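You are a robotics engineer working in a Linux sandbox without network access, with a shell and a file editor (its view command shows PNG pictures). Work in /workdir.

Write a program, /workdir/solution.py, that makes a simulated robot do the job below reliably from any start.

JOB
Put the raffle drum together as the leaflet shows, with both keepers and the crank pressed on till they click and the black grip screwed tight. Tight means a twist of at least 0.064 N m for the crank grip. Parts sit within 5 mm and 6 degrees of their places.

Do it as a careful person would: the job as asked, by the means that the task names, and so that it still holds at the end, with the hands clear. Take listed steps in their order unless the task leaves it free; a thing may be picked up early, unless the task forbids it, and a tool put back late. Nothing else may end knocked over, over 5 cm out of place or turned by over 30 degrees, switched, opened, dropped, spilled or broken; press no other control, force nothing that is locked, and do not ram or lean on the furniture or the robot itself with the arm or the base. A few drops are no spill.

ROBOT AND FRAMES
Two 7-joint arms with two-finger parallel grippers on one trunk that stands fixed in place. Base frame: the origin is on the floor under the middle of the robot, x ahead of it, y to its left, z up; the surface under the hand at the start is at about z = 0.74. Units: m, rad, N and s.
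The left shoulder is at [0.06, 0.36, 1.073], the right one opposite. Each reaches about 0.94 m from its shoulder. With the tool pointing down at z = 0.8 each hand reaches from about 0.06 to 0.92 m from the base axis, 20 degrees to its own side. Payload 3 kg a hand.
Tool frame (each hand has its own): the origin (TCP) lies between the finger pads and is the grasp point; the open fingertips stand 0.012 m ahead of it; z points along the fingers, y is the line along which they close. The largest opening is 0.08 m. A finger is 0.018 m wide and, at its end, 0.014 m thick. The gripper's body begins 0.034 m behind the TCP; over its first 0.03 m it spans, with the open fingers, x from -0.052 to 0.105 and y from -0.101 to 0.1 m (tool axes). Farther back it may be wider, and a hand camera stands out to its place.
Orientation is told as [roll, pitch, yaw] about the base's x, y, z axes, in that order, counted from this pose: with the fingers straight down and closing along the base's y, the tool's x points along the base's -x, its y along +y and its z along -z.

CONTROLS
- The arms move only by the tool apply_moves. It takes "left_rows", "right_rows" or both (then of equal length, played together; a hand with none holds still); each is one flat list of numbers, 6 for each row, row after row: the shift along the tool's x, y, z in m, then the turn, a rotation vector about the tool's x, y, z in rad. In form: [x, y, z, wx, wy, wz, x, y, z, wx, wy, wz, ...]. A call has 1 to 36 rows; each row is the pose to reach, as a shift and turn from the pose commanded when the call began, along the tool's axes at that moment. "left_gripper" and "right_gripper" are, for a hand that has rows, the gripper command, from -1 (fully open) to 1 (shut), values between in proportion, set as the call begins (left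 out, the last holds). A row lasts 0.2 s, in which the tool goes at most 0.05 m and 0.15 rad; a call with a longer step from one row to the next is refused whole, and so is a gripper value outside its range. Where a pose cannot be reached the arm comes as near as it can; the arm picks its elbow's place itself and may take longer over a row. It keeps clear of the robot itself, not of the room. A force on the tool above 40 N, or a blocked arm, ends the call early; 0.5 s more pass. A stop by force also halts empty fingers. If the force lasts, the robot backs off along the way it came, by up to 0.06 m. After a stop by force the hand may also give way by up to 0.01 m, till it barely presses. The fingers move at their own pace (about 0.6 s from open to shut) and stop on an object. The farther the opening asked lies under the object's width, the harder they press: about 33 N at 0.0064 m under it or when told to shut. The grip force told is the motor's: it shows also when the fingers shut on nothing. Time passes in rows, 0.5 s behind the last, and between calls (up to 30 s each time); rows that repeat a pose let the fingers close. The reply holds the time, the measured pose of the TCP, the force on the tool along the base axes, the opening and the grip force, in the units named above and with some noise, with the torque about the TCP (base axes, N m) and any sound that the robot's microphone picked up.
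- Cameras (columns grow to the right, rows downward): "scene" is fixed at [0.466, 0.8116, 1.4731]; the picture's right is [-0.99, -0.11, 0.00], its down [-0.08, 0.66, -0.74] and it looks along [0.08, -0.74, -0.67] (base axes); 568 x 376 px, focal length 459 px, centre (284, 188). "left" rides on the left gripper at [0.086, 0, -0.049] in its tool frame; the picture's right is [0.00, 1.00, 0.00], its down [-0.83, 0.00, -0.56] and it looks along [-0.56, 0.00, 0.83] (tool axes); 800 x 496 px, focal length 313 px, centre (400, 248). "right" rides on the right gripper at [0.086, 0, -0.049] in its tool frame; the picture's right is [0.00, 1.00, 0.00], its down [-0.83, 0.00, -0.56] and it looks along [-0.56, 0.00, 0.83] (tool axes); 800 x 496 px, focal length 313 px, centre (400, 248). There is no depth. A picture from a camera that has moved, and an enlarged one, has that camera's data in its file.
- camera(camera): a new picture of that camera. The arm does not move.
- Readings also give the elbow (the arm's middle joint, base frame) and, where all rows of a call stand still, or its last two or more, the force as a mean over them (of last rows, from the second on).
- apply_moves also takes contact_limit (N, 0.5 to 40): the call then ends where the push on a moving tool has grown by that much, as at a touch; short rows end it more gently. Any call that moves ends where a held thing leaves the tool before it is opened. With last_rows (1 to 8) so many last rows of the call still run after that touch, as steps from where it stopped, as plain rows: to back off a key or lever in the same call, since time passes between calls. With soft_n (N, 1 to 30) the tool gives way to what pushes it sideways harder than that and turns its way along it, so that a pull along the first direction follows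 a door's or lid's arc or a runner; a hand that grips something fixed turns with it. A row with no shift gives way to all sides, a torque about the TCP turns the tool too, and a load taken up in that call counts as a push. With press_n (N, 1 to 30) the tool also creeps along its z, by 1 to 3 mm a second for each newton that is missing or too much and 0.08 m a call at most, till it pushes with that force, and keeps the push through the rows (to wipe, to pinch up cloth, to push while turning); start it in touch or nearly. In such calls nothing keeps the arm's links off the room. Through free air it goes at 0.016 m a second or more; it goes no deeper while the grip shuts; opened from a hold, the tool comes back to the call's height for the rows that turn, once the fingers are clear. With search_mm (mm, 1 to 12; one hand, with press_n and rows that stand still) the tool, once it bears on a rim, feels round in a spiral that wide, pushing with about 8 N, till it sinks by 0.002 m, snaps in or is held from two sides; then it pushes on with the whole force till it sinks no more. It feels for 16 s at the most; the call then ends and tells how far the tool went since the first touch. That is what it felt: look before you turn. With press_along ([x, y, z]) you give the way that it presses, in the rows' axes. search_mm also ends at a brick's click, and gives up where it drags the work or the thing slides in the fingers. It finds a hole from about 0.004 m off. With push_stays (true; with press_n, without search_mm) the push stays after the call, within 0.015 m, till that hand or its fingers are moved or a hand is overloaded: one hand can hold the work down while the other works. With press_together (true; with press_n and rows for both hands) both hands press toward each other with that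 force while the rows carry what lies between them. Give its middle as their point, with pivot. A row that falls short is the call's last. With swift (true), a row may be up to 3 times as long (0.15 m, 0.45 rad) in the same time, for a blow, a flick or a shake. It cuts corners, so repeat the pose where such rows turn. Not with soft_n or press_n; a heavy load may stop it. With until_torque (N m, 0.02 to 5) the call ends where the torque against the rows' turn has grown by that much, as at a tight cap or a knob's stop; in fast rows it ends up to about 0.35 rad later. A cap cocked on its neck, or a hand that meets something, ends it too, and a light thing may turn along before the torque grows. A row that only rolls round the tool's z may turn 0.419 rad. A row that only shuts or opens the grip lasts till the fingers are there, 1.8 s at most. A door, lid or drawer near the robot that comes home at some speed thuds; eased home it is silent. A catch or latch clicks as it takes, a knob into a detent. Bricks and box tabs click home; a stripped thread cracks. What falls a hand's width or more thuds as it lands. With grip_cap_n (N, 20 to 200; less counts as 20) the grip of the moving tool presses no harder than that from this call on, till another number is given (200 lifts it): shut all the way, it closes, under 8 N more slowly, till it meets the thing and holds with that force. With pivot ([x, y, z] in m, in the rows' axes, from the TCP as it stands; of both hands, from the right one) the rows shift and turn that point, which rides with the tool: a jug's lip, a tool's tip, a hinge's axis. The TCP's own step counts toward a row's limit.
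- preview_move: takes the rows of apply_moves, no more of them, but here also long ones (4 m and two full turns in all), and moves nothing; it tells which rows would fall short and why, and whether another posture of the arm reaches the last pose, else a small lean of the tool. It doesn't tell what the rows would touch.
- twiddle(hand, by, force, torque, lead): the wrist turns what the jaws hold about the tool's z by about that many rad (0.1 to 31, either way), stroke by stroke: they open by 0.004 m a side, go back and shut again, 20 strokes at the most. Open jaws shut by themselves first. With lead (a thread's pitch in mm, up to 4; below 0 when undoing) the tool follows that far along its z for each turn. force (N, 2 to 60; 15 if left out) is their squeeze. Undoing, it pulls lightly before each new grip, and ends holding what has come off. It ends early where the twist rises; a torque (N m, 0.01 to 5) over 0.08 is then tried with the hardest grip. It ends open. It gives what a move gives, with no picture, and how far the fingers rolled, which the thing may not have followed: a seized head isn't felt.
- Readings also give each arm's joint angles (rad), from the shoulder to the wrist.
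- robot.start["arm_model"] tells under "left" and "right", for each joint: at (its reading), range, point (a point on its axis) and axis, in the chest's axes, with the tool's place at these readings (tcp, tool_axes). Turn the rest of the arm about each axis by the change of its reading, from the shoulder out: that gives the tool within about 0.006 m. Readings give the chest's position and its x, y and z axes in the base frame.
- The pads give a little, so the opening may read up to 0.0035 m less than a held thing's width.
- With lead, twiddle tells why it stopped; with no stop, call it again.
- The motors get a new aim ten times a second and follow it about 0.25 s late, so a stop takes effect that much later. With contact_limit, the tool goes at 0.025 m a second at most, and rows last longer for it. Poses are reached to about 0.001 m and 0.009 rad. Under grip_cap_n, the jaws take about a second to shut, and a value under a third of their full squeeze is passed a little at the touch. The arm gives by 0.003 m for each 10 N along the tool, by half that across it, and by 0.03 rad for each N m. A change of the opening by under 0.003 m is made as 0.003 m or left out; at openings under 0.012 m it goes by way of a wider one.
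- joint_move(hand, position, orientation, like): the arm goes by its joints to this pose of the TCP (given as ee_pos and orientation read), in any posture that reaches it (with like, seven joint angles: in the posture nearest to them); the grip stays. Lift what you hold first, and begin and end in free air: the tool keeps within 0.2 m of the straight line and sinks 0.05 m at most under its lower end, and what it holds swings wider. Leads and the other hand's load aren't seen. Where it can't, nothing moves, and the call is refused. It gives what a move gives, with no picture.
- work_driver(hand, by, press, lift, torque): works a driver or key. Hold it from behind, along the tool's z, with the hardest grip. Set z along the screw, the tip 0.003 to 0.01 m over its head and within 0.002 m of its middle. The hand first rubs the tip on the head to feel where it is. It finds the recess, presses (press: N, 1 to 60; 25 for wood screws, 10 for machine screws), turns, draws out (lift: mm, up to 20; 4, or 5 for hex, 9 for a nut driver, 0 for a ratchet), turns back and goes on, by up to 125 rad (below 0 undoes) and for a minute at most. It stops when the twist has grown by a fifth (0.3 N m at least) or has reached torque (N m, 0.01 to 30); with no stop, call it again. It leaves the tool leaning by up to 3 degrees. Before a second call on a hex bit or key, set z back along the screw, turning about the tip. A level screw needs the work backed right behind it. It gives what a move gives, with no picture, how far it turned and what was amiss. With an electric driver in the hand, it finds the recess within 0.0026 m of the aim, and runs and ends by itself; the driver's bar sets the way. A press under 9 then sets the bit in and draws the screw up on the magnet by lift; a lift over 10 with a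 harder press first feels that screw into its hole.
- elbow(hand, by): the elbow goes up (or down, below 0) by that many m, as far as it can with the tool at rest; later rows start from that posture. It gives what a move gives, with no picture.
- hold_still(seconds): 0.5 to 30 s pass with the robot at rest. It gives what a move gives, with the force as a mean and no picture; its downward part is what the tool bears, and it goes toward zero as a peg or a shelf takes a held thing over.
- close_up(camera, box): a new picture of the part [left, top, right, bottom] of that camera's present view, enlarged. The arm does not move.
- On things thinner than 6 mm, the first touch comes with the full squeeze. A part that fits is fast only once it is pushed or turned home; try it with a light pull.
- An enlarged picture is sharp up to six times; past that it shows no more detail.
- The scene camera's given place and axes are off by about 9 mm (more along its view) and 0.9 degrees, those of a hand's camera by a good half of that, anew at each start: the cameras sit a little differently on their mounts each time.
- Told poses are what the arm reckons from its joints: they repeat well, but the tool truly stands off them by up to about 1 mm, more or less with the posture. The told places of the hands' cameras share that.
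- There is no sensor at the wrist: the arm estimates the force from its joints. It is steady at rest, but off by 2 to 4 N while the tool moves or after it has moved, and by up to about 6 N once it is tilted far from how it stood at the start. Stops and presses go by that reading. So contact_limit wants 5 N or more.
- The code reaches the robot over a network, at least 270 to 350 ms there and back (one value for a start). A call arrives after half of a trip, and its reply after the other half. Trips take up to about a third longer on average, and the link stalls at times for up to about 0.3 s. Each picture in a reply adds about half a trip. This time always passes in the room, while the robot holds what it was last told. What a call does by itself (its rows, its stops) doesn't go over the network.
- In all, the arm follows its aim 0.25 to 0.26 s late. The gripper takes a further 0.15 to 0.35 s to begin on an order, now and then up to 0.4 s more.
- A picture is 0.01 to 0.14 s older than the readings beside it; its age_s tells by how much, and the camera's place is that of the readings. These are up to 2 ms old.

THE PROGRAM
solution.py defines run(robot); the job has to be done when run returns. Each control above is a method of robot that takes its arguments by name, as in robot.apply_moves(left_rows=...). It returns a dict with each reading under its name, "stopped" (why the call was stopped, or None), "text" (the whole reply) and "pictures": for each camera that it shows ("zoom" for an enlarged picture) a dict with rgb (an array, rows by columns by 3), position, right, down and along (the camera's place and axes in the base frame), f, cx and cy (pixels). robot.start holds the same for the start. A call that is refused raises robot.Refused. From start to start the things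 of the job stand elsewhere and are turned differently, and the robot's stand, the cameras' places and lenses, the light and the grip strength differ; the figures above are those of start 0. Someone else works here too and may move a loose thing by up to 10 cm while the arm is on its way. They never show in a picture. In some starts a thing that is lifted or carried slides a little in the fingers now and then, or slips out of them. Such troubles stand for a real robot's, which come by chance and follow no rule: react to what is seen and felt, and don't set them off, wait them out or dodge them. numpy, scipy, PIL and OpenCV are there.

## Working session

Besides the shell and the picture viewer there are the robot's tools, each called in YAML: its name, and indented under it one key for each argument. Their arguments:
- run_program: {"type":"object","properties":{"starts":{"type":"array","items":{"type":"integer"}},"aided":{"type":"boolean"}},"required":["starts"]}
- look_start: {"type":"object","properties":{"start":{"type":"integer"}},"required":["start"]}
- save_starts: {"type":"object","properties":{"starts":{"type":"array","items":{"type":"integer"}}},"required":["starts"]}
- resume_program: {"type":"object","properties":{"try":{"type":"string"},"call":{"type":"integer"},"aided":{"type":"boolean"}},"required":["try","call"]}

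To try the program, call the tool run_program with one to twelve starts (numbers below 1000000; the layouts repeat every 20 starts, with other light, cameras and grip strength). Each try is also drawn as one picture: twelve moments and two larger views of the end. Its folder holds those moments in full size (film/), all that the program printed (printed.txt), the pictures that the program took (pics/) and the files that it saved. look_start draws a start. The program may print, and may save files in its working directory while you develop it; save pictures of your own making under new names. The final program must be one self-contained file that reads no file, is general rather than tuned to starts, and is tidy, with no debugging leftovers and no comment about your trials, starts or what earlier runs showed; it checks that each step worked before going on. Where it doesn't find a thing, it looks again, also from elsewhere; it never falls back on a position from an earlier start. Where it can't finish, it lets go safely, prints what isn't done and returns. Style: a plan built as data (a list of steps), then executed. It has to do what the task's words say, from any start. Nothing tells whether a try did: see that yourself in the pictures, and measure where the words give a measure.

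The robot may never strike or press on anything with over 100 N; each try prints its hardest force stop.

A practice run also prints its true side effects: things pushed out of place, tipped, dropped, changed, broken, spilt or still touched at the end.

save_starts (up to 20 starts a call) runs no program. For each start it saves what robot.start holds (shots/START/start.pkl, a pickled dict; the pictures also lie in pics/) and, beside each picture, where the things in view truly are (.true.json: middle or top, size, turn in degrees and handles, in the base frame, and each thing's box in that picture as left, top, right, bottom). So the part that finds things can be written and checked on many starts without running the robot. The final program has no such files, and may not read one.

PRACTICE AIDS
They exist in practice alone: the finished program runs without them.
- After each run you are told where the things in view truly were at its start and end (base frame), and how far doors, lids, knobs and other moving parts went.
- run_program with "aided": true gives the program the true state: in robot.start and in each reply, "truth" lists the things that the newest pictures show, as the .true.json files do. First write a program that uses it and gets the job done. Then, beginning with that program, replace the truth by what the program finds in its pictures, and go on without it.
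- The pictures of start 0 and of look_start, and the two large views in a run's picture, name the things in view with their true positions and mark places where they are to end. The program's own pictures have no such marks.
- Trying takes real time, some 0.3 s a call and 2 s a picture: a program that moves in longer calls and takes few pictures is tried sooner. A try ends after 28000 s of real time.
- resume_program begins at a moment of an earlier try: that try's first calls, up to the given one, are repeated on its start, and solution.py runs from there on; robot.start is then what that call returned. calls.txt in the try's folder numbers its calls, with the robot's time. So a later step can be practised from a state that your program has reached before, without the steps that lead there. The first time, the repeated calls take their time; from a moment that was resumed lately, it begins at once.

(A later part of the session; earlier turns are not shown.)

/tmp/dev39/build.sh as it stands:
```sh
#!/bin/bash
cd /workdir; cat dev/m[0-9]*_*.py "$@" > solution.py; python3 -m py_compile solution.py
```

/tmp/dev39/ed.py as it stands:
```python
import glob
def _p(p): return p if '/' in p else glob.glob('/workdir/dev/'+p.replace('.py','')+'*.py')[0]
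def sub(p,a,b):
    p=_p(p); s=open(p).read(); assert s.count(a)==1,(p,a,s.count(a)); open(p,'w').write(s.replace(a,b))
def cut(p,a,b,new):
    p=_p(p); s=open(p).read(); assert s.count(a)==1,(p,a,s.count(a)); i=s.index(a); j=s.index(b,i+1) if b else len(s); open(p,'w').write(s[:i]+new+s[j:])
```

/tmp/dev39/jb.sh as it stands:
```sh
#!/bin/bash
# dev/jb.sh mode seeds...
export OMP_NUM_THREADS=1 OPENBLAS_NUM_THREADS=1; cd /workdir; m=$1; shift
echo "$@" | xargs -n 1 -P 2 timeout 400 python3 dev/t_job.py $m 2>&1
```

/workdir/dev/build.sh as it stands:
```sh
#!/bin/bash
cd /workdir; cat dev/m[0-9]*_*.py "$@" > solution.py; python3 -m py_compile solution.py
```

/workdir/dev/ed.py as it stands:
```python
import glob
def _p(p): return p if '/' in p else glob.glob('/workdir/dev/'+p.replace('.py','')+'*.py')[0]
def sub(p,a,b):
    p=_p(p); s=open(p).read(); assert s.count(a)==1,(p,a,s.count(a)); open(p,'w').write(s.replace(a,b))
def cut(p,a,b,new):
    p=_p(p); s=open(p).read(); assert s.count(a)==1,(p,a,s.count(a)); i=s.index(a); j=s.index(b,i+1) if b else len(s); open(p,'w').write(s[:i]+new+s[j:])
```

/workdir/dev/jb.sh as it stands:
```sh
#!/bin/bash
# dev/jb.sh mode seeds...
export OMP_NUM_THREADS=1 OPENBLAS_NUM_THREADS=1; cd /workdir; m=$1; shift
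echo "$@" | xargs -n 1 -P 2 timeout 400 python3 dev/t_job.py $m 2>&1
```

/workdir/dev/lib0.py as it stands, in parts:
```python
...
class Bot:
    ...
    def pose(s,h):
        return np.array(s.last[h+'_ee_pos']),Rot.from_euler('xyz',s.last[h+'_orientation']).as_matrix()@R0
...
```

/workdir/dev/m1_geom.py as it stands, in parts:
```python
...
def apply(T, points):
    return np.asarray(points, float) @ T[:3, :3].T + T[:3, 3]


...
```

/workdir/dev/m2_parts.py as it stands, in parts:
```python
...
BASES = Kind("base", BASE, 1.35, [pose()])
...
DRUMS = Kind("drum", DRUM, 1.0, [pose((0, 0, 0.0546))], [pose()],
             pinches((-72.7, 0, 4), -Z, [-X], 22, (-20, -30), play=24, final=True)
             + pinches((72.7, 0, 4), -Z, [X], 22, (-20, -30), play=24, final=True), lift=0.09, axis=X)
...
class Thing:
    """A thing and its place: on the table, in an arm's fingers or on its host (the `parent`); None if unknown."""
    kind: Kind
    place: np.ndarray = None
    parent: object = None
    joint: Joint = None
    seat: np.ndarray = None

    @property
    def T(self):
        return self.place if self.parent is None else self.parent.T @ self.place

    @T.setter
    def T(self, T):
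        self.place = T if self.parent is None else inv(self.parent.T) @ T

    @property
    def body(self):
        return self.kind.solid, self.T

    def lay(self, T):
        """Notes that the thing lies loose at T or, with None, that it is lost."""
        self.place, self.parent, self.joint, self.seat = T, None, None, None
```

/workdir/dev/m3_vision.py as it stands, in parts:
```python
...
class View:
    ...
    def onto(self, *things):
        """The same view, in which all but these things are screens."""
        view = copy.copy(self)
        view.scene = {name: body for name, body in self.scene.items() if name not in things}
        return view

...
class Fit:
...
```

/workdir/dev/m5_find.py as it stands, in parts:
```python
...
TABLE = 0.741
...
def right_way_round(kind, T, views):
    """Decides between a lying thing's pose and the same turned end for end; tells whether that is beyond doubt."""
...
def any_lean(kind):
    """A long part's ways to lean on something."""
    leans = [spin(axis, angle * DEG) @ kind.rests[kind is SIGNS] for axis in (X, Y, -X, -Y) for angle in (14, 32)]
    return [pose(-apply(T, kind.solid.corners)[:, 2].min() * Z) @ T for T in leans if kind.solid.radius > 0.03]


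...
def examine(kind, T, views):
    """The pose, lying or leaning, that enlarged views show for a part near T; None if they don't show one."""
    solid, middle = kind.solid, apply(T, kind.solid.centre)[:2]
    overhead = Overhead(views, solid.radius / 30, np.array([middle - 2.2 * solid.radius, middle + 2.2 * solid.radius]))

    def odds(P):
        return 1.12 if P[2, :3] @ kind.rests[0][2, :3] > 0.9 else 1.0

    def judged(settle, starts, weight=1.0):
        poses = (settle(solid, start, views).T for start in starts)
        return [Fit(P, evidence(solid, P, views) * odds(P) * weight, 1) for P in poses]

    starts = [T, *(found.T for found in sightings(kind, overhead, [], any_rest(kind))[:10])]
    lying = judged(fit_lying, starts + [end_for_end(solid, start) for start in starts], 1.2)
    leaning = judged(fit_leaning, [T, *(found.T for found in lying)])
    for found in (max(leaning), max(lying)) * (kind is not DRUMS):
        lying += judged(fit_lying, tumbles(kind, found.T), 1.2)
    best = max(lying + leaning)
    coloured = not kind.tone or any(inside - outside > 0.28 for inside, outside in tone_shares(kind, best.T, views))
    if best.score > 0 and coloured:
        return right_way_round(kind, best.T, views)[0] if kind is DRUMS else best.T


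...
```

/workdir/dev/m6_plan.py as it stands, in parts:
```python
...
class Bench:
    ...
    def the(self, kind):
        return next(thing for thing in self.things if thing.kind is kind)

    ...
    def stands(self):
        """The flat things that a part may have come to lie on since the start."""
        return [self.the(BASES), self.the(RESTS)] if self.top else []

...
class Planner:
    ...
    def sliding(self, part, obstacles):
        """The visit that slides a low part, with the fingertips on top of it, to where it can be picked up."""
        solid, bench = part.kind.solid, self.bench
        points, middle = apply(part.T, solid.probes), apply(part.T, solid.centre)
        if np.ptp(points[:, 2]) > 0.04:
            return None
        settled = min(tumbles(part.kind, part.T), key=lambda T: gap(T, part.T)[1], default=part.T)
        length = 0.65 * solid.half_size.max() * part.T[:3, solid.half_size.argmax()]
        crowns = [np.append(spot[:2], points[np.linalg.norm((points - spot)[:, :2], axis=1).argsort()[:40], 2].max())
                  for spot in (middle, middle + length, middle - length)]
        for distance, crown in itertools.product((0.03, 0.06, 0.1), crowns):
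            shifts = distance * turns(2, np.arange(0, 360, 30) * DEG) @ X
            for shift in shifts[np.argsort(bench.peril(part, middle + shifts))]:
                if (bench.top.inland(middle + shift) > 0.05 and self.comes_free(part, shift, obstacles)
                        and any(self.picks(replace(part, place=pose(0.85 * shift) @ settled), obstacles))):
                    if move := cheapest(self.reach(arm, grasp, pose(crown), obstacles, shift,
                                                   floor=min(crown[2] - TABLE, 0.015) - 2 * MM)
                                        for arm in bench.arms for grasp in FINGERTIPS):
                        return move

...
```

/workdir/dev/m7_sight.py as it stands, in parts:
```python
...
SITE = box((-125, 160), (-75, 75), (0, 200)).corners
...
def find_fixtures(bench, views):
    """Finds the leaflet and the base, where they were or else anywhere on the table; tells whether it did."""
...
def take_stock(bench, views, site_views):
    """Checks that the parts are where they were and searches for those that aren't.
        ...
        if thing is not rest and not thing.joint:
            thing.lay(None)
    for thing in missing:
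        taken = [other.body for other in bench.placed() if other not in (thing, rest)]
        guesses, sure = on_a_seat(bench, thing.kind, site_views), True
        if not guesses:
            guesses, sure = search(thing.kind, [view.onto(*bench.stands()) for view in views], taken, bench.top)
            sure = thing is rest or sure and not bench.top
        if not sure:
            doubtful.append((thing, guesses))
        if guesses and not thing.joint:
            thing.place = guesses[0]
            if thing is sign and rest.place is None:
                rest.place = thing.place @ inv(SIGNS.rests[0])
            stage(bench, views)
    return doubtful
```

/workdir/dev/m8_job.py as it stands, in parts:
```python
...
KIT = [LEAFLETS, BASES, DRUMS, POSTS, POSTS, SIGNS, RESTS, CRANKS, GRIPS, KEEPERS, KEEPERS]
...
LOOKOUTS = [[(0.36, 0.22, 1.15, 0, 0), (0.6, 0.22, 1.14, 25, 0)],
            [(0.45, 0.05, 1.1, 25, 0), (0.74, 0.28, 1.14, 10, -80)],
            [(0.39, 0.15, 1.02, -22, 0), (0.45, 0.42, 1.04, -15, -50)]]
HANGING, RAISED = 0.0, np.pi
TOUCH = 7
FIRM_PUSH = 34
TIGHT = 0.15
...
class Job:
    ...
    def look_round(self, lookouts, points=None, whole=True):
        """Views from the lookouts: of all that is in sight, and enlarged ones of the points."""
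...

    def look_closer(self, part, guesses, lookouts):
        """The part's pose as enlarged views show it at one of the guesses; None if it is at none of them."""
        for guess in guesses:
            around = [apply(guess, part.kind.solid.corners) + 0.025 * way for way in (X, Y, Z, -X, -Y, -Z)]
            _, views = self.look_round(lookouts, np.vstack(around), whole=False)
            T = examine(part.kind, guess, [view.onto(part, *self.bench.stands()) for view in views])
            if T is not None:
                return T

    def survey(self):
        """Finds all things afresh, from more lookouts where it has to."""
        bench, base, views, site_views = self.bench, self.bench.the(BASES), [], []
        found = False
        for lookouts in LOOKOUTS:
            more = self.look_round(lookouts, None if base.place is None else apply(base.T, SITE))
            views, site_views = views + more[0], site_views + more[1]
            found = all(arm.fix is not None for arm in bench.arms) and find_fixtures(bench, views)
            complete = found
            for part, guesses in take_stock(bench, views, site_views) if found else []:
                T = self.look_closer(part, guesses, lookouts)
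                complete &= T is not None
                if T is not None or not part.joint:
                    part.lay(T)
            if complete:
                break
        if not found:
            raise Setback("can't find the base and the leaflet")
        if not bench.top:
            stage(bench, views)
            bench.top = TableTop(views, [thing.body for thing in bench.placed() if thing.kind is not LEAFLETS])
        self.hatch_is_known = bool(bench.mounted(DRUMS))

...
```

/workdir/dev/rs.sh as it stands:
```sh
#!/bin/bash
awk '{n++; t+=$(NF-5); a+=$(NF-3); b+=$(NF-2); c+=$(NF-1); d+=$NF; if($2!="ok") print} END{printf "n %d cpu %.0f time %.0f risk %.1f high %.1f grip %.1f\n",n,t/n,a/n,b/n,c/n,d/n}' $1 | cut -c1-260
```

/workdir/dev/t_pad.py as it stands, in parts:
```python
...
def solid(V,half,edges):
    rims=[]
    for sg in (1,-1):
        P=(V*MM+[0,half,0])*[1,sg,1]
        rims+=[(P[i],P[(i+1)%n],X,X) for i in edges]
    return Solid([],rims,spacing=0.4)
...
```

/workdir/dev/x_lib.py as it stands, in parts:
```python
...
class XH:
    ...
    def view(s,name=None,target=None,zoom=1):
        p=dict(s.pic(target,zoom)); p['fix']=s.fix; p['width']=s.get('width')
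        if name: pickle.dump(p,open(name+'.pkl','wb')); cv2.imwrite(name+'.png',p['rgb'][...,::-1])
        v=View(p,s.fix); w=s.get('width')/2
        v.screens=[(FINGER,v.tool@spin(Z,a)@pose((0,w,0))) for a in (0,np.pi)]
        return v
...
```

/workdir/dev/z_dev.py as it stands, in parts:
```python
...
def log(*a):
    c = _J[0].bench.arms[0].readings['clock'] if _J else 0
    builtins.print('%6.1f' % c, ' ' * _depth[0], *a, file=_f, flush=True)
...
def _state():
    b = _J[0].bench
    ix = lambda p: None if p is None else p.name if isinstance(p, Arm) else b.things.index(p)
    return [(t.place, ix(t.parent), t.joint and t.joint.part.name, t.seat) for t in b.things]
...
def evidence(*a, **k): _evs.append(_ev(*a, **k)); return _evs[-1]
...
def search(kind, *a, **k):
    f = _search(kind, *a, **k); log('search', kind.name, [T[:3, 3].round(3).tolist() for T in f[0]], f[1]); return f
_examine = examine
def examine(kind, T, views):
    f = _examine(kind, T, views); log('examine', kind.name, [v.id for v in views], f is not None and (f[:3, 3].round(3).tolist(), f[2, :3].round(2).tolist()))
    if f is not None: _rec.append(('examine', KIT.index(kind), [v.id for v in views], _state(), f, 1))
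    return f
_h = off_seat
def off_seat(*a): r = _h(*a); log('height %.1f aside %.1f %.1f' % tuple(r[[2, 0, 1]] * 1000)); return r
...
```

```bash
cd /workdir && export OMP_NUM_THREADS=1 OPENBLAS_NUM_THREADS=1 && python - <<'E'
exec(open('dev/ed.py').read())
sub('m6','.argsort()[:40], 2]','.argsort()[:15], 2]')
sub('m5','''    """The pose, lying or leaning, that enlarged views show for a part near T; None if they don't show one."""''',
'''    """The pose, lying or leaning, that enlarged views show best for a part near T, scored by its evidence."""''')
sub('m5','''    if best.score > 0 and coloured:
        return right_way_round(kind, best.T, views)[0] if kind is DRUMS else best.T
''','''    return Fit(right_way_round(kind, best.T, views)[0] if kind is DRUMS else best.T, best.score * coloured, 1)
''')
sub('m2','''    seat: np.ndarray = None

    @property''','''    seat: np.ndarray = None
    last_seen: np.ndarray = None

    @property''')
sub('m2','''        self.place, self.parent, self.joint, self.seat = T, None, None, None''','''        if self.place is not None:
            self.last_seen = self.T
        self.place, self.parent, self.joint, self.seat = T, None, None, None''')
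sub('m7','''        if not sure:
            doubtful.append((thing, guesses))
''','''        if not sure:
            below = [] if thing.last_seen is None else [on_the_table(thing.kind.solid, thing.last_seen)]
            doubtful.append((thing, guesses + below))
''')
sub('m5','''    return [pose(-apply(T, kind.solid.corners)[:, 2].min() * Z) @ T for T in leans if kind.solid.radius > 0.03]
''','''    return [pose(-TABLE * Z) @ on_the_table(kind.solid, T) for T in leans if kind.solid.radius > 0.03]


def on_the_table(solid, T):
    return pose((TABLE - apply(T, solid.corners)[:, 2].min()) * Z) @ T
''')
cut('m8','''    def look_closer(''','''        if not found:''','''    def look_closer(self, part, guesses, lookouts):
        """The part's likeliest pose in enlarged views of the guesses; one that convinces ends the search."""
        best = Fit(None, 0, 0)
        for guess in guesses:
            if best.score < CONVINCING:
                around = [apply(guess, part.kind.solid.corners) + 0.025 * way for way in (X, Y, Z, -X, -Y, -Z)]
                _, views = self.look_round(lookouts, np.vstack(around), whole=False)
                best = max(best, examine(part.kind, guess, [view.onto(part, *self.bench.stands()) for view in views]))
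        return best

    def survey(self):
        """Finds all things afresh, from more lookouts where it has to."""
        bench, base, views, site_views = self.bench, self.bench.the(BASES), [], []
        found, likeliest = False, {}
        for lookouts in LOOKOUTS:
            more = self.look_round(lookouts, None if base.place is None else apply(base.T, SITE))
            views, site_views = views + more[0], site_views + more[1]
            found = all(arm.fix is not None for arm in bench.arms) and find_fixtures(bench, views)
            complete = found
            for part, guesses in take_stock(bench, views, site_views) if found else []:
                best = self.look_closer(part, guesses, lookouts)
                likeliest[part] = best = max(best, likeliest.get(part, best))
                if best.score > (0 if lookouts is LOOKOUTS[-1] else CONVINCING):
                    part.lay(best.T)
                    continue
                complete = False
                if not part.joint:
                    part.lay(None)
            if complete:
                break
''')
sub('m8','''TOUCH = 7
''','''CONVINCING = 60
TOUCH = 7
''')
s=open('dev/z_dev.py').read()
a=s.index("    f = _examine("); b=s.index("_h = off_seat")
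s=s[:a]+'''    f = _examine(kind, T, views); log('examine', kind.name, [v.id for v in views], (apply(f.T, kind.solid.centre).round(3).tolist(), f.T[2, :3].round(2).tolist()), 'ev %.0f' % f.score)
    if f.score > 0: _rec.append(('examine', KIT.index(kind), [v.id for v in views], _state(), f.T, f.score))
    return f
'''+s[b:]
open('dev/z_dev.py','w').write(s)
E
sed -n '/def survey/,/def look_rolling/p' dev/m8_job.py | tail -14; cat dev/mk_res.py dev/z_res.py; grep -n "DROP" runs/040_start305/log.txt | tail -1 | cut -c1-60; awk '$0 ~ /hold_still/' runs/040_start305/calls.txt | cut -c1-100
```

```text
                    continue
                complete = False
                if not part.joint:
                    part.lay(None)
            if complete:
                break
        if not found:
            raise Setback("can't find the base and the leaflet")
        if not bench.top:
            stage(bench, views)
            bench.top = TableTop(views, [thing.body for thing in bench.placed() if thing.kind is not LEAFLETS])
        self.hatch_is_known = bool(bench.mounted(DRUMS))

    def look_rolling(self, arm, thing):
# mk_res.py run view : state for resume_program -> /tmp/z_state.py
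exec(open('/workdir/dev/t_off.py').read())
name,n=sys.argv[1],int(sys.argv[2]); b,P,R=bench_at(name,n)
pickle.dump((R.views[n]['state'],R.views[4]['state'],R.top,[(dict(R.views[i]['pic'],rgb=cv2.imread(R.file(i))[...,::-1]),R.views[i]['fix'],[(s,T) for k,s,T in R.views[i]['scene'] if k is None]) for i in range(4)]),open('/workdir/dev/z_state.pkl','wb'))

# dev: resume with the believed state of an earlier run (python dev/mk_res.py run view)
_i0 = Job.__init__
def _ri(self, robot):
    _i0(self, robot); b = self.bench; now, first, top, views = pickle.load(open('/workdir/dev/z_state.pkl', 'rb'))
    def put(state):
        for t, (p, par, j, seat) in zip(b.things, state):
            t.place = p; t.parent = None if par is None else b.things[par]
            if j: t.joint = JOINT_OF[t.kind]; t.seat = min(t.joint.seats, key=lambda S: gap(S, seat)[0])
    b.top = TableTop.__new__(TableTop); b.top.__dict__ = top; b.top.views = []
    for p, fix, scene in views:
        v = View(p, fix); v.scene = {i: (globals()[s], T) for i, (s, T) in enumerate(scene)}; b.top.views.append(v)
    put(first); stage(b, b.top.views); put(now)
Job.__init__ = _ri
118: 290.9     DROP post [0.536, 0.14, 0.992] TRUE [([0.487,
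83 166.7 s hold_still
139 294.7 s hold_still
```

```bash
cd /workdir && export OMP_NUM_THREADS=1 OPENBLAS_NUM_THREADS=1 && python - <<'E'
exec(open('dev/ed.py').read())
cut('m8','''                if best.score > (0 if''','''            if complete:''','''                if best.score > (CONVINCING if part.joint or lookouts is not LOOKOUTS[-1] else 0):
                    part.lay(best.T)
                else:
                    complete, part.place = False, part.place if part.joint else None
''')
E
dev/build.sh dev/z_dev.py; cat dev/t_job.py | cut -c1-260
```

```text
# the real Job on ideal arms and ideal sight. usage: t_job.py mode seeds...   mode: plain | move | drop
import sys; _a=sys.argv; sys.argv=['x']
exec(open('/workdir/dev/t_plan.py').read()); sys.argv=_a
import types, traceback
class Rob:
    class Refused(Exception): pass
    def twiddle(s,**k): return dict(stopped='twist',text='')
def dls(k,T,q):
    for _ in range(25):
        A=k.tool(q); e=twist(inv(A)@T)
        if np.abs(e).max()<3e-4: return q
        J=np.array([twist(inv(A)@k.tool(q+1e-4*d))/1e-4 for d in np.eye(7)]).T
        w=np.minimum(q-k.low,k.high-q).clip(0.01,0.3)/0.3; Jw=J*w
        q=(q+w*(Jw.T@np.linalg.solve(Jw@Jw.T+1e-5*np.eye(6),e))).clip(k.low+0.02,k.high-0.02)
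class IA(FA):
    def follow(s,poses,pace=0,touch=None):
        for T in poses:
            A=s.aim; n=int(np.ceil(max(*np.divide(gap(A,T),(0.025,0.15)),1)))
            for i in range(n):
                q=dls(s.kin,blend(A,T,(i+1)/n),s.q)
                if q is None: s.aim=s.T; raise Setback('short %s:%d %s %s'%(sys._getframe(1).f_code.co_name,sys._getframe(1).f_lineno,s.q.round(2),np.round(gap(s.T,T),3)))
                s.put(q)
            s.aim=T
        if sys._getframe(1).f_code.co_name=='press_home': s.clicks+=1
        return sys._getframe(1).f_code.co_name in('bear_on','start_thread')
    def jaws(s,o): s.put(s.q,o or (s.grasp.width if s.grasp else 0))
    def swing(s,q):
        if s.load:
            p=JB[0].bench.peril(s.load,s.kin.carry(np.linspace(s.q,q,20),apply(s.load.place,s.load.kind.solid.centre))); w=np.abs(q-s.q).max()*2+1
            RISK.append((w,w*p.mean(),w*(p>0.6).mean(),w*p.mean()*(s.load.kind is GRIPS)))
        s.put(q); s.aim=s.T
RISK=[]; JB=[]
class IJ(Job):
    def survey(s):
        s.park(); s.hatch_is_known=True; s.bench.the(BASES).place[2,3]=TABLE
        for t,T in s.lost.items(): t.lay(T)
        s.lost={}
    def must_see(s,*a): pass
    def bear_on(s,t,m,g):
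        Job.bear_on(s,t,m,g)
        if t.kind is not DRUMS:
            T=pose(m.lift)@t.T; base=s.bench.the(BASES); OUT.append('slide%.0f'%(100*np.linalg.norm(m.lift)))
            if BASE.distance(apply(inv(base.T)@T,[t.kind.solid.centre])*(1,1,0)+(0,0,.01))[0]>0 and apply(T,t.kind.solid.corners)[:,2].min()>TABLE+0.02:
                T=pose(-0.0262*Z)@T
                while clearance(t.kind.solid,T,*base.body,0.01)<0: T=pose(unit(m.lift)*0.003)@T
            s.lost[t]=T
    def watch(s,arm,*a): return types.SimpleNamespace(camera=arm.T)
    def inspect(s): s.park()
def look(*a,**k): pass
def in_sight(*a): return False
def locate(*a): return True
def aim_at_guide(*a): pass
OUT=[]
def _t(name):
    f=getattr(Job,name)
    def g(s,*a,**k):
        m=next((x for x in a if isinstance(x,Move)),None)
        if name=='pick' and s.event and a[0].kind is s.event[1]:
            s.event[2]-=1
            if s.event[2]<0: s.happen(a[0],m)
        if name not in('pick','seat','hand_over') or m.cost>3: OUT.append(name[:4]+(':'+a[0].kind.name[0] if a and isinstance(a[0],Thing) else '')+('(%.0f)'%m.cost if m and m.cost>3 else ''))
        r=f(s,*a,**k)
        if name=='seat': OUT.append(a[0].kind.name[0].upper()+'|')
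        return r
    setattr(IJ,name,g)
for n in 'pick hand_over put seat make_room set_down'.split():
    if hasattr(Job,n): _t(n)
def happen(s,t,m):
    mode,b,rng=s.event[0],s.bench,s.rng; s.event=None; base=b.the(BASES); j=JOINT_OF[t.kind]
    host,seat=b.free_seats(j)[0]; goal=(host.T@seat)[:2,3]
    for _ in range(300):
        if mode=='move': a=rng.uniform(0,7); T=pose(np.r_[np.cos(a),np.sin(a),0]*rng.uniform(0.04,0.1))@t.T
        else:
            at=apply(t.T,t.kind.solid.centre)[:2]; at=at+(goal-at)*rng.uniform(0,1)+rng.normal(0,0.035,2)
            rests=t.kind.rests[t.kind is SIGNS:]
            T=pose((*at,TABLE),Z*rng.uniform(0,7))@rests[rng.integers(len(rests))]
            if BASE.distance(apply(inv(base.T),[(*at,TABLE+0.014)]))[0]<-0.003: T=pose(0.0262*Z)@T
        if all(clearance(t.kind.solid,T,*o.body,0.01)>(0.003 if mode=='move' else -0.0005) for o in b.placed() if o is not t and not(o.kind is RESTS and t.kind is SIGNS and mode=='move')) and (b.top.bare|(mode=='drop')&~b.top.clutter&grown(b.top.bare,3))[b.top
    if t.kind is SIGNS and mode=='move': b.the(RESTS).place=T@inv(SIGNS.rests[0])
    OUT.append('*%s%s*'%(t.kind.name,np.round(apply(inv(base.T)@T,t.kind.solid.centre)*1000).astype(int).tolist())); s.lost[t]=T; t.lay(None); s.hit=t
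    raise Setback('event')
IJ.happen=happen
def job(mode,seed,kind=None):
    j=IJ.__new__(IJ); j.bench=b=mk(seed if mode=='plain' else seed%20); j.planner=Planner(b); j.hatch_is_known=j.grip_is_tight=False; j.lost={}
    for a in b.arms: a.__class__=IA; a.robot=Rob(); a.aim=a.T
    j.rng=np.random.default_rng(seed); kinds=[POSTS,POSTS,SIGNS,DRUMS,KEEPERS,KEEPERS,CRANKS,GRIPS]; i=j.rng.integers(8)
    j.event=None if mode=='plain' else [mode,kinds[i],int(i in(1,5))]
    OUT[:]=[]; RISK[:]=[]; JB[:]=[j]; t0=time.time(); bad=0; ok=False
    while bad<3 and not ok:
        try:
            for st in PLAN: getattr(j,st.skill.__name__)(*st.arguments)
            ok=True
        except Setback as e:
            if str(e)!='event': bad+=1; OUT.append('!'+str(e).replace('found no way to','no')+'!')
        except Exception: OUT.append(traceback.format_exc()[-600:]); break
    print(seed,'ok' if ok and not bad else 'rough' if ok else 'FAIL',' '.join(OUT),'%.0fs'%(time.time()-t0),'R',*np.sum(RISK,0).round(1),flush=True); return j
if sys.argv[0].endswith('t_job.py'):
    for s in sys.argv[2:]: job(sys.argv[1],int(s))
```

```bash
cd /workdir && export OMP_NUM_THREADS=1 OPENBLAS_NUM_THREADS=1 && dev/build.sh dev/z_dev.py && (timeout 500 dev/jb.sh drop 1 2 3 4 5 6 8 9 10 11 > /tmp/j1; dev/rs.sh /tmp/j1); dev/build.sh dev/z_dev.py dev/z_drop.py; python -m pyflakes solution.py 2>/dev/null | head -5; mkdir -p dev/bak41; cp dev/m?_*.py dev/bak41
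```

```text
8 FAIL P| P| S| D| K| *keeper[54, -24, 34]* make !no get at the place of the keeper! make !no get at the place of the keeper! make !no get at the place of the keeper! 28s R 42.8 10.5 1.5 0.0
n 10 cpu 28 time 82 risk 22.0 high 4.5 grip 3.8
```

run_program:
  starts: [304,305,306,307,308,309,310,314,315,316,317,319]
  aided: true

```text
start 304: the program ran to its end; ended at 4207 s after 1583 calls; force stops 0; side effects: raffle keeper1 on the floor; picture: runs/041_start304/film.png
truly, at the start (base frame, m): raffle base middle [0.719, 0.033, 0.753], turned -41.0 degrees; forked post middle [0.739, -0.152, 0.746], turned -3.0 degrees; forked post middle [0.753, -0.233, 0.746], turned 7.0 degrees; ticket drum middle [0.731, 0.306, 0.795], turned -150.0 degrees; raffle sign middle [0.524, 0.086, 0.768], turned -118.0 degrees; brass keeper middle [0.51, 0.254, 0.748], turned 131.0 degrees; brass keeper middle [0.533, 0.199, 0.748], turned 59.0 degrees; drum crank middle [0.587, -0.215, 0.75], turned 100.0 degrees; crank grip middle [0.53, -0.171, 0.752], turned -58.0 degrees; sign rest middle [0.524, 0.086, 0.747], turned -118.0 degrees; number card middle [0.556, 0.501, 0.754], turned -92.0 degrees; number card middle [0.638, 0.501, 0.754], turned -89.0 degrees; card rest middle [0.679, 0.535, 0.746], turned -90.0 degrees; number card middle [0.556, 0.569, 0.754], turned -90.0 degrees; number card middle [0.638, 0.569, 0.754], turned -88.0 degrees; heading card middle [0.745, 0.535, 0.754], turned -89.0 degrees
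truly, at the end (base frame, m): raffle base middle [0.725, 0.037, 0.753], turned -57.0 degrees; forked post middle [0.683, 0.119, 0.818], turned 123.0 degrees; forked post middle [0.784, -0.034, 0.818], turned 123.0 degrees; ticket drum middle [0.739, 0.035, 0.866], turned -146.0 degrees; raffle sign middle [0.677, 0.005, 0.78], turned -56.0 degrees; brass keeper middle [1.126, -0.428, 0.008], turned 38.0 degrees; brass keeper middle [0.683, 0.119, 0.887], turned 123.0 degrees; drum crank middle [0.587, -0.215, 0.75], turned 100.0 degrees; crank grip middle [0.527, -0.174, 0.752], turned -127.0 degrees; number card middle [0.556, 0.501, 0.754], turned -92.0 degrees; number card middle [0.556, 0.569, 0.754], turned -90.0 degrees
drops 6 Not done: press both keepers on till they cli

start 305: the program ran to its end; ended at 4749 s after 1787 calls; force stops 0; side effects: raffle keeper2 on the floor; picture: runs/041_start305/film.png
truly, at the start (base frame, m): raffle base middle [0.58, -0.018, 0.753], turned 3.0 degrees; forked post middle [0.595, -0.195, 0.746], turned 13.0 degrees; forked post middle [0.639, -0.292, 0.746], turned -5.0 degrees; ticket drum middle [0.631, 0.237, 0.795], turned -157.0 degrees; raffle sign middle [0.399, 0.037, 0.768], turned -95.0 degrees; brass keeper middle [0.37, 0.317, 0.748], turned -32.0 degrees; brass keeper middle [0.389, 0.184, 0.748], turned 130.0 degrees; drum crank middle [0.438, -0.164, 0.75], turned 146.0 degrees; crank grip middle [0.453, -0.242, 0.752], turned -156.0 degrees; sign rest middle [0.399, 0.037, 0.747], turned -95.0 degrees; number card middle [0.488, 0.451, 0.754], turned -89.0 degrees; number card middle [0.406, 0.451, 0.754], turned -92.0 degrees; leaflet middle [0.877, 0.054, 0.873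], turned -89.0 degrees; heading card middle [0.595, 0.485, 0.754], turned -89.0 degrees; card rest middle [0.529, 0.485, 0.746], turned -90.0 degrees
truly, at the end (base frame, m): raffle base middle [0.58, -0.018, 0.753], turned 3.0 degrees; forked post middle [0.671, -0.003, 0.819], turned -177.0 degrees; forked post middle [0.488, -0.014, 0.819], turned 4.0 degrees; ticket drum middle [0.588, -0.008, 0.866], turned -87.0 degrees; raffle sign middle [0.583, -0.076, 0.78], turned -177.0 degrees; brass keeper middle [0.488, -0.014, 0.887], turned 4.0 degrees; drum crank middle [0.438, -0.164, 0.75], turned 146.0 degrees; crank grip middle [0.453, -0.242, 0.752], turned -156.0 degrees; number card middle [0.406, 0.519, 0.754], turned -90.0 degrees; number card middle [0.406, 0.451, 0.754], turned -92.0 degrees; number card middle [0.488, 0.519, 0.754], turned -88.0 degrees; number card middle [0.488, 0.451, 0.754], turned -89.0 degrees; card rest middle [0.529, 0.485, 0.746], turned -90.0 degrees; heading card middle [0.595, 0.485, 0.754], turned -89.0 degrees
drops 9 Not done: press both keepers on till they cli

start 306: the program ran to its end; ended at 3213 s after 1059 calls; force stops 1, the hardest at 50 N; side effects: none; picture: runs/041_start306/film.png
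truly, at the start (base frame, m): raffle base middle [0.708, 0.036, 0.753], turned -4.0 degrees; forked post middle [0.68, -0.197, 0.746], turned 0.0 degrees; forked post middle [0.811, -0.298, 0.746], turned -11.0 degrees; ticket drum middle [0.645, 0.242, 0.795], turned -180.0 degrees; raffle sign middle [0.541, -0.063, 0.768], turned -88.0 degrees; brass keeper middle [0.673, 0.371, 0.748], turned -81.0 degrees; brass keeper middle [0.531, 0.1, 0.748], turned -7.0 degrees; drum crank middle [0.54, -0.227, 0.75], turned -115.0 degrees; crank grip middle [0.635, -0.317, 0.752], turned -108.0 degrees; number card middle [0.638, 0.451, 0.754], turned -89.0 degrees; number card middle [0.556, 0.451, 0.754], turned -92.0 degrees; sign rest middle [0.541, -0.063, 0.747], turned -88.0 degrees; card rest middle [0.679, 0.485, 0.746], turned -90.0 degrees; heading card middle [0.745, 0.485, 0.754], turned -89.0 degrees; number card middle [0.638, 0.519, 0.754], turned -88.0 degrees; number card middle [0.556, 0.519, 0.754], turned -90.0 degrees
truly, at the end (base frame, m): raffle base middle [0.708, 0.035, 0.753], turned -4.0 degrees; forked post middle [0.629, 0.051, 0.831], turned -4.0 degrees; forked post middle [0.807, 0.13, 0.746], turned -5.0 degrees; ticket drum middle [0.645, 0.242, 0.795], turned -180.0 degrees; raffle sign middle [0.541, -0.063, 0.768], turned -88.0 degrees; brass keeper middle [0.673, 0.371, 0.748], turned -81.0 degrees; brass keeper middle [0.531, 0.1, 0.748], turned -7.0 degrees; drum crank middle [0.54, -0.227, 0.75], turned -115.0 degrees; crank grip middle [0.635, -0.317, 0.752], turned -108.0 degrees; number card middle [0.556, 0.519, 0.754], turned -90.0 degrees; number card middle [0.556, 0.451, 0.754], turned -92.0 degrees
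drops 2 Not done: stand both posts in the base; set t

start 307: the program ran to its end; ended at 7591 s after 2654 calls; force stops 0; side effects: raffle keeper2 on the floor; picture: runs/041_start307/film.png
truly, at the start (base frame, m): raffle base middle [0.578, 0.103, 0.753], turned 95.0 degrees; forked post middle [0.483, -0.075, 0.746], turned 3.0 degrees; forked post middle [0.657, -0.178, 0.746], turned 9.0 degrees; ticket drum middle [0.529, 0.368, 0.795], turned -163.0 degrees; raffle sign middle [0.431, 0.132, 0.768], turned -114.0 degrees; brass keeper middle [0.353, 0.136, 0.748], turned 63.0 degrees; brass keeper middle [0.436, 0.244, 0.748], turned 71.0 degrees; drum crank middle [0.343, -0.118, 0.75], turned 114.0 degrees; crank grip middle [0.379, 0.034, 0.752], turned -8.0 degrees; leaflet middle [0.801, 0.166, 0.873], turned -93.0 degrees; heading card middle [0.545, 0.585, 0.754], turned -89.0 degrees; card rest middle [0.479, 0.585, 0.746], turned -90.0 degrees; sign rest middle [0.431, 0.132, 0.747], turned -114.0 degrees
truly, at the end (base frame, m): raffle base middle [0.548, 0.078, 0.753], turned 68.0 degrees; forked post middle [0.574, 0.167, 0.819], turned -112.0 degrees; forked post middle [0.504, -0.004, 0.819], turned 68.0 degrees; ticket drum middle [0.542, 0.089, 0.866], turned -22.0 degrees; raffle sign middle [0.602, 0.056, 0.78], turned 68.0 degrees; drum crank middle [0.343, -0.118, 0.75], turned 114.0 degrees; crank grip middle [0.375, 0.015, 0.752], turned -98.0 degrees; number card middle [0.356, 0.551, 0.754], turned -92.0 degrees; card rest middle [0.479, 0.585, 0.746], turned -90.0 degrees; heading card middle [0.545, 0.585, 0.754], turned -89.0 degrees
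drops 8 Not done: press both keepers on till they cli

start 308: the program ran to its end; ended at 4261 s after 1904 calls; force stops 0; side effects: raffle grip on the floor; picture: runs/041_start308/film.png
truly, at the start (base frame, m): raffle base middle [0.724, 0.052, 0.753], turned -34.0 degrees; forked post middle [0.724, -0.141, 0.746], turned -3.0 degrees; forked post middle [0.739, -0.241, 0.746], turned 1.0 degrees; ticket drum middle [0.721, 0.281, 0.795], turned -176.0 degrees; raffle sign middle [0.52, -0.017, 0.768], turned -97.0 degrees; brass keeper middle [0.556, 0.419, 0.748], turned 43.0 degrees; brass keeper middle [0.514, 0.238, 0.748], turned -107.0 degrees; drum crank middle [0.545, -0.179, 0.75], turned 85.0 degrees; crank grip middle [0.882, -0.293, 0.752], turned 39.0 degrees; sign rest middle [0.52, -0.017, 0.747], turned -97.0 degrees; number card middle [0.638, 0.501, 0.754], turned -89.0 degrees; number card middle [0.556, 0.501, 0.754], turned -92.0 degrees; card rest middle [0.679, 0.535, 0.746], turned -90.0 degrees; heading card middle [0.745, 0.535, 0.754], turned -89.0 degrees; number card middle [0.638, 0.569, 0.754], turned -88.0 degrees; number card middle [0.556, 0.569, 0.754], turned -90.0 degrees
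truly, at the end (base frame, m): raffle base middle [0.707, 0.049, 0.753], turned -74.0 degrees; forked post middle [0.69, 0.141, 0.819], turned -74.0 degrees; forked post middle [0.742, -0.037, 0.818], turned 106.0 degrees; ticket drum middle [0.717, 0.046, 0.866], turned 10.0 degrees; raffle sign middle [0.651, 0.032, 0.78], turned -74.0 degrees; brass keeper middle [0.742, -0.037, 0.887], turned -74.0 degrees; brass keeper middle [0.69, 0.142, 0.887], turned -74.0 degrees; drum crank middle [0.747, -0.055, 0.893], turned 3.0 degrees; crank grip middle [1.537, -0.68, 0.012], turned 115.0 degrees; number card middle [0.556, 0.501, 0.754], turned -92.0 degrees; number card middle [0.556, 0.569, 0.754], turned -90.0 degrees
drops 7 Not done: start the grip on the crank's stud;

start 309: the program ran to its end; ended at 5532 s after 1953 calls; force stops 0; side effects: raffle keeper2 on the floor; picture: runs/041_start309/film.png
truly, at the start (base frame, m): raffle base middle [0.511, 0.103, 0.753], turned -70.0 degrees; forked post middle [0.56, -0.097, 0.746], turned -11.0 degrees; forked post middle [0.459, -0.2, 0.746], turned -2.0 degrees; ticket drum middle [0.536, 0.34, 0.795], turned 179.0 degrees; raffle sign middle [0.355, 0.107, 0.768], turned -87.0 degrees; brass keeper middle [0.398, 0.385, 0.748], turned -2.0 degrees; brass keeper middle [0.368, 0.249, 0.748], turned 166.0 degrees; drum crank middle [0.337, -0.044, 0.75], turned -179.0 degrees; crank grip middle [0.309, -0.144, 0.752], turned 116.0 degrees; leaflet middle [0.779, 0.015, 0.873], turned -97.0 degrees; sign rest middle [0.355, 0.107, 0.747], turned -87.0 degrees; number card middle [0.438, 0.551, 0.754], turned -89.0 degrees; number card middle [0.356, 0.551, 0.754], turned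 -92.0 degrees; heading card middle [0.545, 0.585, 0.754], turned -89.0 degrees; card rest middle [0.479, 0.585, 0.746], turned -90.0 degrees
truly, at the end (base frame, m): raffle base middle [0.511, 0.103, 0.753], turned -70.0 degrees; forked post middle [0.552, 0.02, 0.819], turned 110.0 degrees; forked post middle [0.489, 0.194, 0.819], turned -70.0 degrees; ticket drum middle [0.524, 0.099, 0.866], turned -160.0 degrees; raffle sign middle [0.457, 0.084, 0.78], turned -70.0 degrees; brass keeper middle [0.552, 0.02, 0.887], turned -70.0 degrees; brass keeper middle [0.297, -0.21, 0.008], turned -142.0 degrees; drum crank middle [0.336, -0.045, 0.75], turned -180.0 degrees; crank grip middle [0.309, -0.144, 0.752], turned 116.0 degrees; number card middle [0.356, 0.551, 0.754], turned -92.0 degrees; number card middle [0.438, 0.551, 0.754], turned -89.0 degrees; number card middle [0.356, 0.619, 0.754], turned -90.0 degrees; number card middle [0.438, 0.619, 0.754], turned -88.0 degrees; card rest middle [0.479, 0.585, 0.746], turned -90.0 degrees; heading card middle [0.545, 0.585, 0.754], turned -89.0 degrees
drops 8 Not done: press both keepers on till they cli

start 310: the program ran to its end; ended at 835 s after 389 calls; force stops 0; side effects: none; picture: runs/041_start310/film.png
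truly, at the start (base frame, m): raffle base middle [0.625, -0.046, 0.753], turned -82.0 degrees; forked post middle [0.681, -0.247, 0.746], turned -15.0 degrees; forked post middle [0.676, -0.349, 0.746], turned 7.0 degrees; ticket drum middle [0.638, 0.201, 0.795], turned -173.0 degrees; raffle sign middle [0.487, 0.024, 0.768], turned -80.0 degrees; brass keeper middle [0.472, 0.215, 0.748], turned 63.0 degrees; brass keeper middle [0.561, 0.313, 0.748], turned 65.0 degrees; drum crank middle [0.476, -0.273, 0.75], turned 41.0 degrees; crank grip middle [0.487, -0.369, 0.752], turned -103.0 degrees; sign rest middle [0.487, 0.024, 0.747], turned -80.0 degrees; number card middle [0.538, 0.401, 0.754], turned -89.0 degrees; heading card middle [0.645, 0.435, 0.754], turned -89.0 degrees; card rest middle [0.579, 0.435, 0.746], turned -90.0 degrees; number card middle [0.456, 0.401, 0.754], turned -92.0 degrees; number card middle [0.538, 0.469, 0.754], turned -88.0 degrees; leaflet middle [0.901, -0.084, 0.873], turned -95.0 degrees
truly, at the end (base frame, m): raffle base middle [0.625, -0.046, 0.753], turned -82.0 degrees; forked post middle [0.624, 0.044, 0.819], turned 98.0 degrees; forked post middle [0.611, 0.077, 0.809], turned -88.0 degrees; ticket drum middle [0.637, 0.204, 0.795], turned -171.0 degrees; raffle sign middle [0.487, 0.024, 0.768], turned -80.0 degrees; brass keeper middle [0.472, 0.215, 0.748], turned 63.0 degrees; brass keeper middle [0.561, 0.313, 0.748], turned 65.0 degrees; drum crank middle [0.476, -0.273, 0.75], turned 41.0 degrees; crank grip middle [0.487, -0.369, 0.752], turned -103.0 degrees; number card middle [0.456, 0.469, 0.754], turned -90.0 degrees; number card middle [0.456, 0.401, 0.754], turned -92.0 degrees; number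 card middle [0.538, 0.469, 0.754], turned -88.0 degrees; number card middle [0.538, 0.401, 0.754], turned -89.0 degrees; card rest middle [0.579, 0.435, 0.746], turned -90.0 degrees
drops 3 Not done: stand both posts in the base; set t

start 314: the program ran to its end; ended at 1917 s after 828 calls; force stops 0; side effects: none; picture: runs/041_start314/film.png
truly, at the start (base frame, m): raffle base middle [0.631, 0.12, 0.753], turned 21.0 degrees; forked post middle [0.698, -0.087, 0.746], turned 9.0 degrees; forked post middle [0.547, -0.202, 0.746], turned -6.0 degrees; ticket drum middle [0.664, 0.347, 0.795], turned 167.0 degrees; raffle sign middle [0.429, 0.194, 0.768], turned -89.0 degrees; brass keeper middle [0.476, 0.312, 0.748], turned 177.0 degrees; brass keeper middle [0.433, 0.065, 0.748], turned -157.0 degrees; drum crank middle [0.502, -0.107, 0.75], turned -165.0 degrees; crank grip middle [0.415, -0.219, 0.752], turned 179.0 degrees; sign rest middle [0.429, 0.194, 0.747], turned -89.0 degrees; number card middle [0.538, 0.551, 0.754], turned -89.0 degrees; number card middle [0.456, 0.551, 0.754], turned -92.0 degrees; heading card middle [0.645, 0.585, 0.754], turned -89.0 degrees; card rest middle [0.579, 0.585, 0.746], turned -90.0 degrees; number card middle [0.538, 0.619, 0.754], turned -88.0 degrees; number card middle [0.456, 0.619, 0.754], turned -90.0 degrees
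truly, at the end (base frame, m): raffle base middle [0.631, 0.12, 0.753], turned 21.0 degrees; forked post middle [0.714, 0.161, 0.818], turned 20.0 degrees; forked post middle [0.542, 0.096, 0.818], turned -160.0 degrees; ticket drum middle [0.637, 0.132, 0.866], turned -70.0 degrees; raffle sign middle [0.652, 0.065, 0.78], turned -159.0 degrees; brass keeper middle [0.542, 0.096, 0.887], turned 21.0 degrees; brass keeper middle [0.71, 0.168, 0.895], turned 21.0 degrees; drum crank middle [0.502, -0.107, 0.75], turned -165.0 degrees; crank grip middle [0.415, -0.223, 0.752], turned -112.0 degrees; number card middle [0.456, 0.551, 0.754], turned -92.0 degrees; number card middle [0.456, 0.619, 0.754], turned -90.0 degrees; number card middle [0.538, 0.551, 0.754], turned -89.0 degrees; number card middle [0.538, 0.619, 0.754], turned -88.0 degrees; card rest middle [0.579, 0.585, 0.746], turned -90.0 degrees
drops 6 Not done: press both keepers on till they cli

start 315: the program ran to its end; ended at 7778 s after 2532 calls; force stops 0; side effects: raffle keeper1 on the floor; hymn heading was pushed out of place; picture: runs/041_start315/film.png
truly, at the start (base frame, m): raffle base middle [0.679, 0.019, 0.753], turned 165.0 degrees; forked post middle [0.74, -0.147, 0.746], turned -2.0 degrees; forked post middle [0.778, -0.281, 0.746], turned 19.0 degrees; ticket drum middle [0.619, 0.261, 0.795], turned 168.0 degrees; raffle sign middle [0.484, -0.08, 0.768], turned -109.0 degrees; brass keeper middle [0.452, 0.04, 0.748], turned -141.0 degrees; brass keeper middle [0.442, 0.198, 0.748], turned -97.0 degrees; drum crank middle [0.617, -0.299, 0.75], turned 39.0 degrees; crank grip middle [0.555, -0.161, 0.752], turned -153.0 degrees; sign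 rest middle [0.484, -0.08, 0.747], turned -109.0 degrees; number card middle [0.588, 0.451, 0.754], turned -89.0 degrees; number card middle [0.506, 0.451, 0.754], turned -92.0 degrees; heading card middle [0.695, 0.485, 0.754], turned -89.0 degrees; card rest middle [0.629, 0.485, 0.746], turned -90.0 degrees
truly, at the end (base frame, m): raffle base middle [0.679, 0.019, 0.753], turned 165.0 degrees; forked post middle [0.765, -0.014, 0.818], turned -15.0 degrees; forked post middle [0.587, 0.033, 0.818], turned -15.0 degrees; ticket drum middle [0.669, 0.011, 0.866], turned -105.0 degrees; raffle sign middle [0.693, 0.075, 0.78], turned -15.0 degrees; brass keeper middle [0.238, -0.509, 0.009], turned 105.0 degrees; brass keeper middle [0.587, 0.033, 0.887], turned -15.0 degrees; drum crank middle [0.617, -0.299, 0.75], turned 39.0 degrees; crank grip middle [0.551, -0.163, 0.752], turned -165.0 degrees; number card middle [0.506, 0.519, 0.754], turned -90.0 degrees; number card middle [0.506, 0.451, 0.754], turned -92.0 degrees; number card middle [0.588, 0.519, 0.754], turned -88.0 degrees; number card middle [0.588, 0.451, 0.754], turned -89.0 degrees
drops 9 Not done: press both keepers on till they cli

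start 316: the program ran to its end; ended at 2079 s after 938 calls; force stops 0; side effects: raffle crank on the floor; picture: runs/041_start316/film.png
truly, at the start (base frame, m): raffle base middle [0.557, -0.015, 0.753], turned -65.0 degrees; forked post middle [0.533, -0.207, 0.746], turned 1.0 degrees; forked post middle [0.578, -0.31, 0.746], turned 10.0 degrees; ticket drum middle [0.451, 0.221, 0.795], turned 179.0 degrees; raffle sign middle [0.36, -0.052, 0.768], turned -93.0 degrees; brass keeper middle [0.384, 0.341, 0.748], turned -170.0 degrees; brass keeper middle [0.385, 0.062, 0.748], turned -119.0 degrees; drum crank middle [0.374, -0.235, 0.75], turned -17.0 degrees; crank grip middle [0.374, -0.151, 0.752], turned -167.0 degrees; sign rest middle [0.36, -0.052, 0.747], turned -93.0 degrees; leaflet middle [0.816, -0.013, 0.873], turned -95.0 degrees; number card middle [0.438, 0.451, 0.754], turned -89.0 degrees; heading card middle [0.545, 0.485, 0.754], turned -89.0 degrees; card rest middle [0.479, 0.485, 0.746], turned -90.0 degrees
truly, at the end (base frame, m): raffle base middle [0.594, 0.107, 0.753], turned -92.0 degrees; forked post middle [0.601, 0.014, 0.818], turned 88.0 degrees; forked post middle [0.608, 0.198, 0.818], turned 88.0 degrees; ticket drum middle [0.604, 0.097, 0.866], turned 178.0 degrees; raffle sign middle [0.536, 0.108, 0.78], turned -92.0 degrees; brass keeper middle [0.608, 0.198, 0.887], turned 88.0 degrees; brass keeper middle [0.601, 0.015, 0.887], turned -92.0 degrees; crank grip middle [0.374, -0.151, 0.752], turned -167.0 degrees; number card middle [0.356, 0.519, 0.754], turned -90.0 degrees; number card middle [0.356, 0.451, 0.754], turned -92.0 degrees; number card middle [0.438, 0.519,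 0.754], turned -88.0 degrees; number card middle [0.438, 0.451, 0.754], turned -89.0 degrees; card rest middle [0.479, 0.485, 0.746], turned -90.0 degrees; heading card middle [0.545, 0.485, 0.754], turned -89.0 degrees
drops 6 Not done: press the crank on till it clicks;

start 317: the program ran to its end; ended at 6527 s after 2311 calls; force stops 0; side effects: raffle crank on the floor; picture: runs/041_start317/film.png
truly, at the start (base frame, m): raffle base middle [0.524, 0.119, 0.753], turned -85.0 degrees; forked post middle [0.553, -0.063, 0.746], turned 4.0 degrees; forked post middle [0.531, -0.159, 0.746], turned 12.0 degrees; ticket drum middle [0.575, 0.406, 0.795], turned 179.0 degrees; raffle sign middle [0.333, 0.194, 0.768], turned -82.0 degrees; brass keeper middle [0.309, 0.433, 0.748], turned 167.0 degrees; brass keeper middle [0.404, 0.308, 0.748], turned -98.0 degrees; drum crank middle [0.303, 0.036, 0.75], turned -84.0 degrees; crank grip middle [0.388, -0.006, 0.752], turned 44.0 degrees; leaflet middle [0.785, 0.081, 0.873], turned -84.0 degrees; sign rest middle [0.333, 0.194, 0.747], turned -82.0 degrees; number card middle [0.438, 0.601, 0.754], turned -89.0 degrees; number card middle [0.356, 0.601, 0.754], turned -92.0 degrees
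truly, at the end (base frame, m): raffle base middle [0.524, 0.119, 0.753], turned -85.0 degrees; forked post middle [0.542, 0.029, 0.818], turned 95.0 degrees; forked post middle [0.525, 0.212, 0.818], turned -85.0 degrees; ticket drum middle [0.535, 0.112, 0.866], turned 5.0 degrees; raffle sign middle [0.466, 0.114, 0.78], turned -85.0 degrees; brass keeper middle [0.525, 0.212, 0.887], turned 95.0 degrees; brass keeper middle [0.542, 0.029, 0.887], turned -85.0 degrees; drum crank middle [0.335, -0.393, 0.01], turned -105.0 degrees; crank grip middle [0.388, -0.006, 0.752], turned 44.0 degrees; card rest middle [0.479, 0.635, 0.746], turned -90.0 degrees
drops 10 Not done: press the crank on till it clicks;

start 319: the program ran to its end; ended at 2526 s after 1138 calls; force stops 0; side effects: none; picture: runs/041_start319/film.png
truly, at the start (base frame, m): raffle base middle [0.683, 0.063, 0.753], turned -91.0 degrees; forked post middle [0.799, -0.129, 0.746], turned -1.0 degrees; forked post middle [0.804, -0.219, 0.746], turned -1.0 degrees; ticket drum middle [0.708, 0.305, 0.795], turned -179.0 degrees; raffle sign middle [0.549, -0.004, 0.768], turned -79.0 degrees; brass keeper middle [0.517, -0.13, 0.748], turned 33.0 degrees; brass keeper middle [0.522, 0.372, 0.748], turned 165.0 degrees; drum crank middle [0.587, -0.144, 0.75], turned 27.0 degrees; crank grip middle [0.67, -0.265, 0.752], turned -91.0 degrees; sign rest middle [0.549, -0.004, 0.747], turned -79.0 degrees; number card middle [0.556, 0.501, 0.754], turned -92.0 degrees; number card middle [0.638, 0.501, 0.754], turned -89.0 degrees; number card middle [0.556, 0.569, 0.754], turned -90.0 degrees; card rest middle [0.679, 0.535, 0.746], turned -90.0 degrees; number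 card middle [0.638, 0.569, 0.754], turned -88.0 degrees
truly, at the end (base frame, m): raffle base middle [0.683, 0.063, 0.753], turned -92.0 degrees; forked post middle [0.696, 0.155, 0.818], turned -92.0 degrees; forked post middle [0.69, -0.029, 0.818], turned 88.0 degrees; ticket drum middle [0.693, 0.055, 0.866], turned -1.0 degrees; raffle sign middle [0.625, 0.065, 0.78], turned -92.0 degrees; brass keeper middle [0.696, 0.155, 0.887], turned 87.0 degrees; brass keeper middle [0.69, -0.029, 0.887], turned 88.0 degrees; drum crank middle [0.69, -0.05, 0.839], turned -1.0 degrees; crank grip middle [0.69, -0.069, 0.811], turned -2.0 degrees; number card middle [0.556, 0.501, 0.754], turned -92.0 degrees; number card middle [0.556, 0.569, 0.754], turned -90.0 degrees
drops 12 The raffle drum is put together.
```

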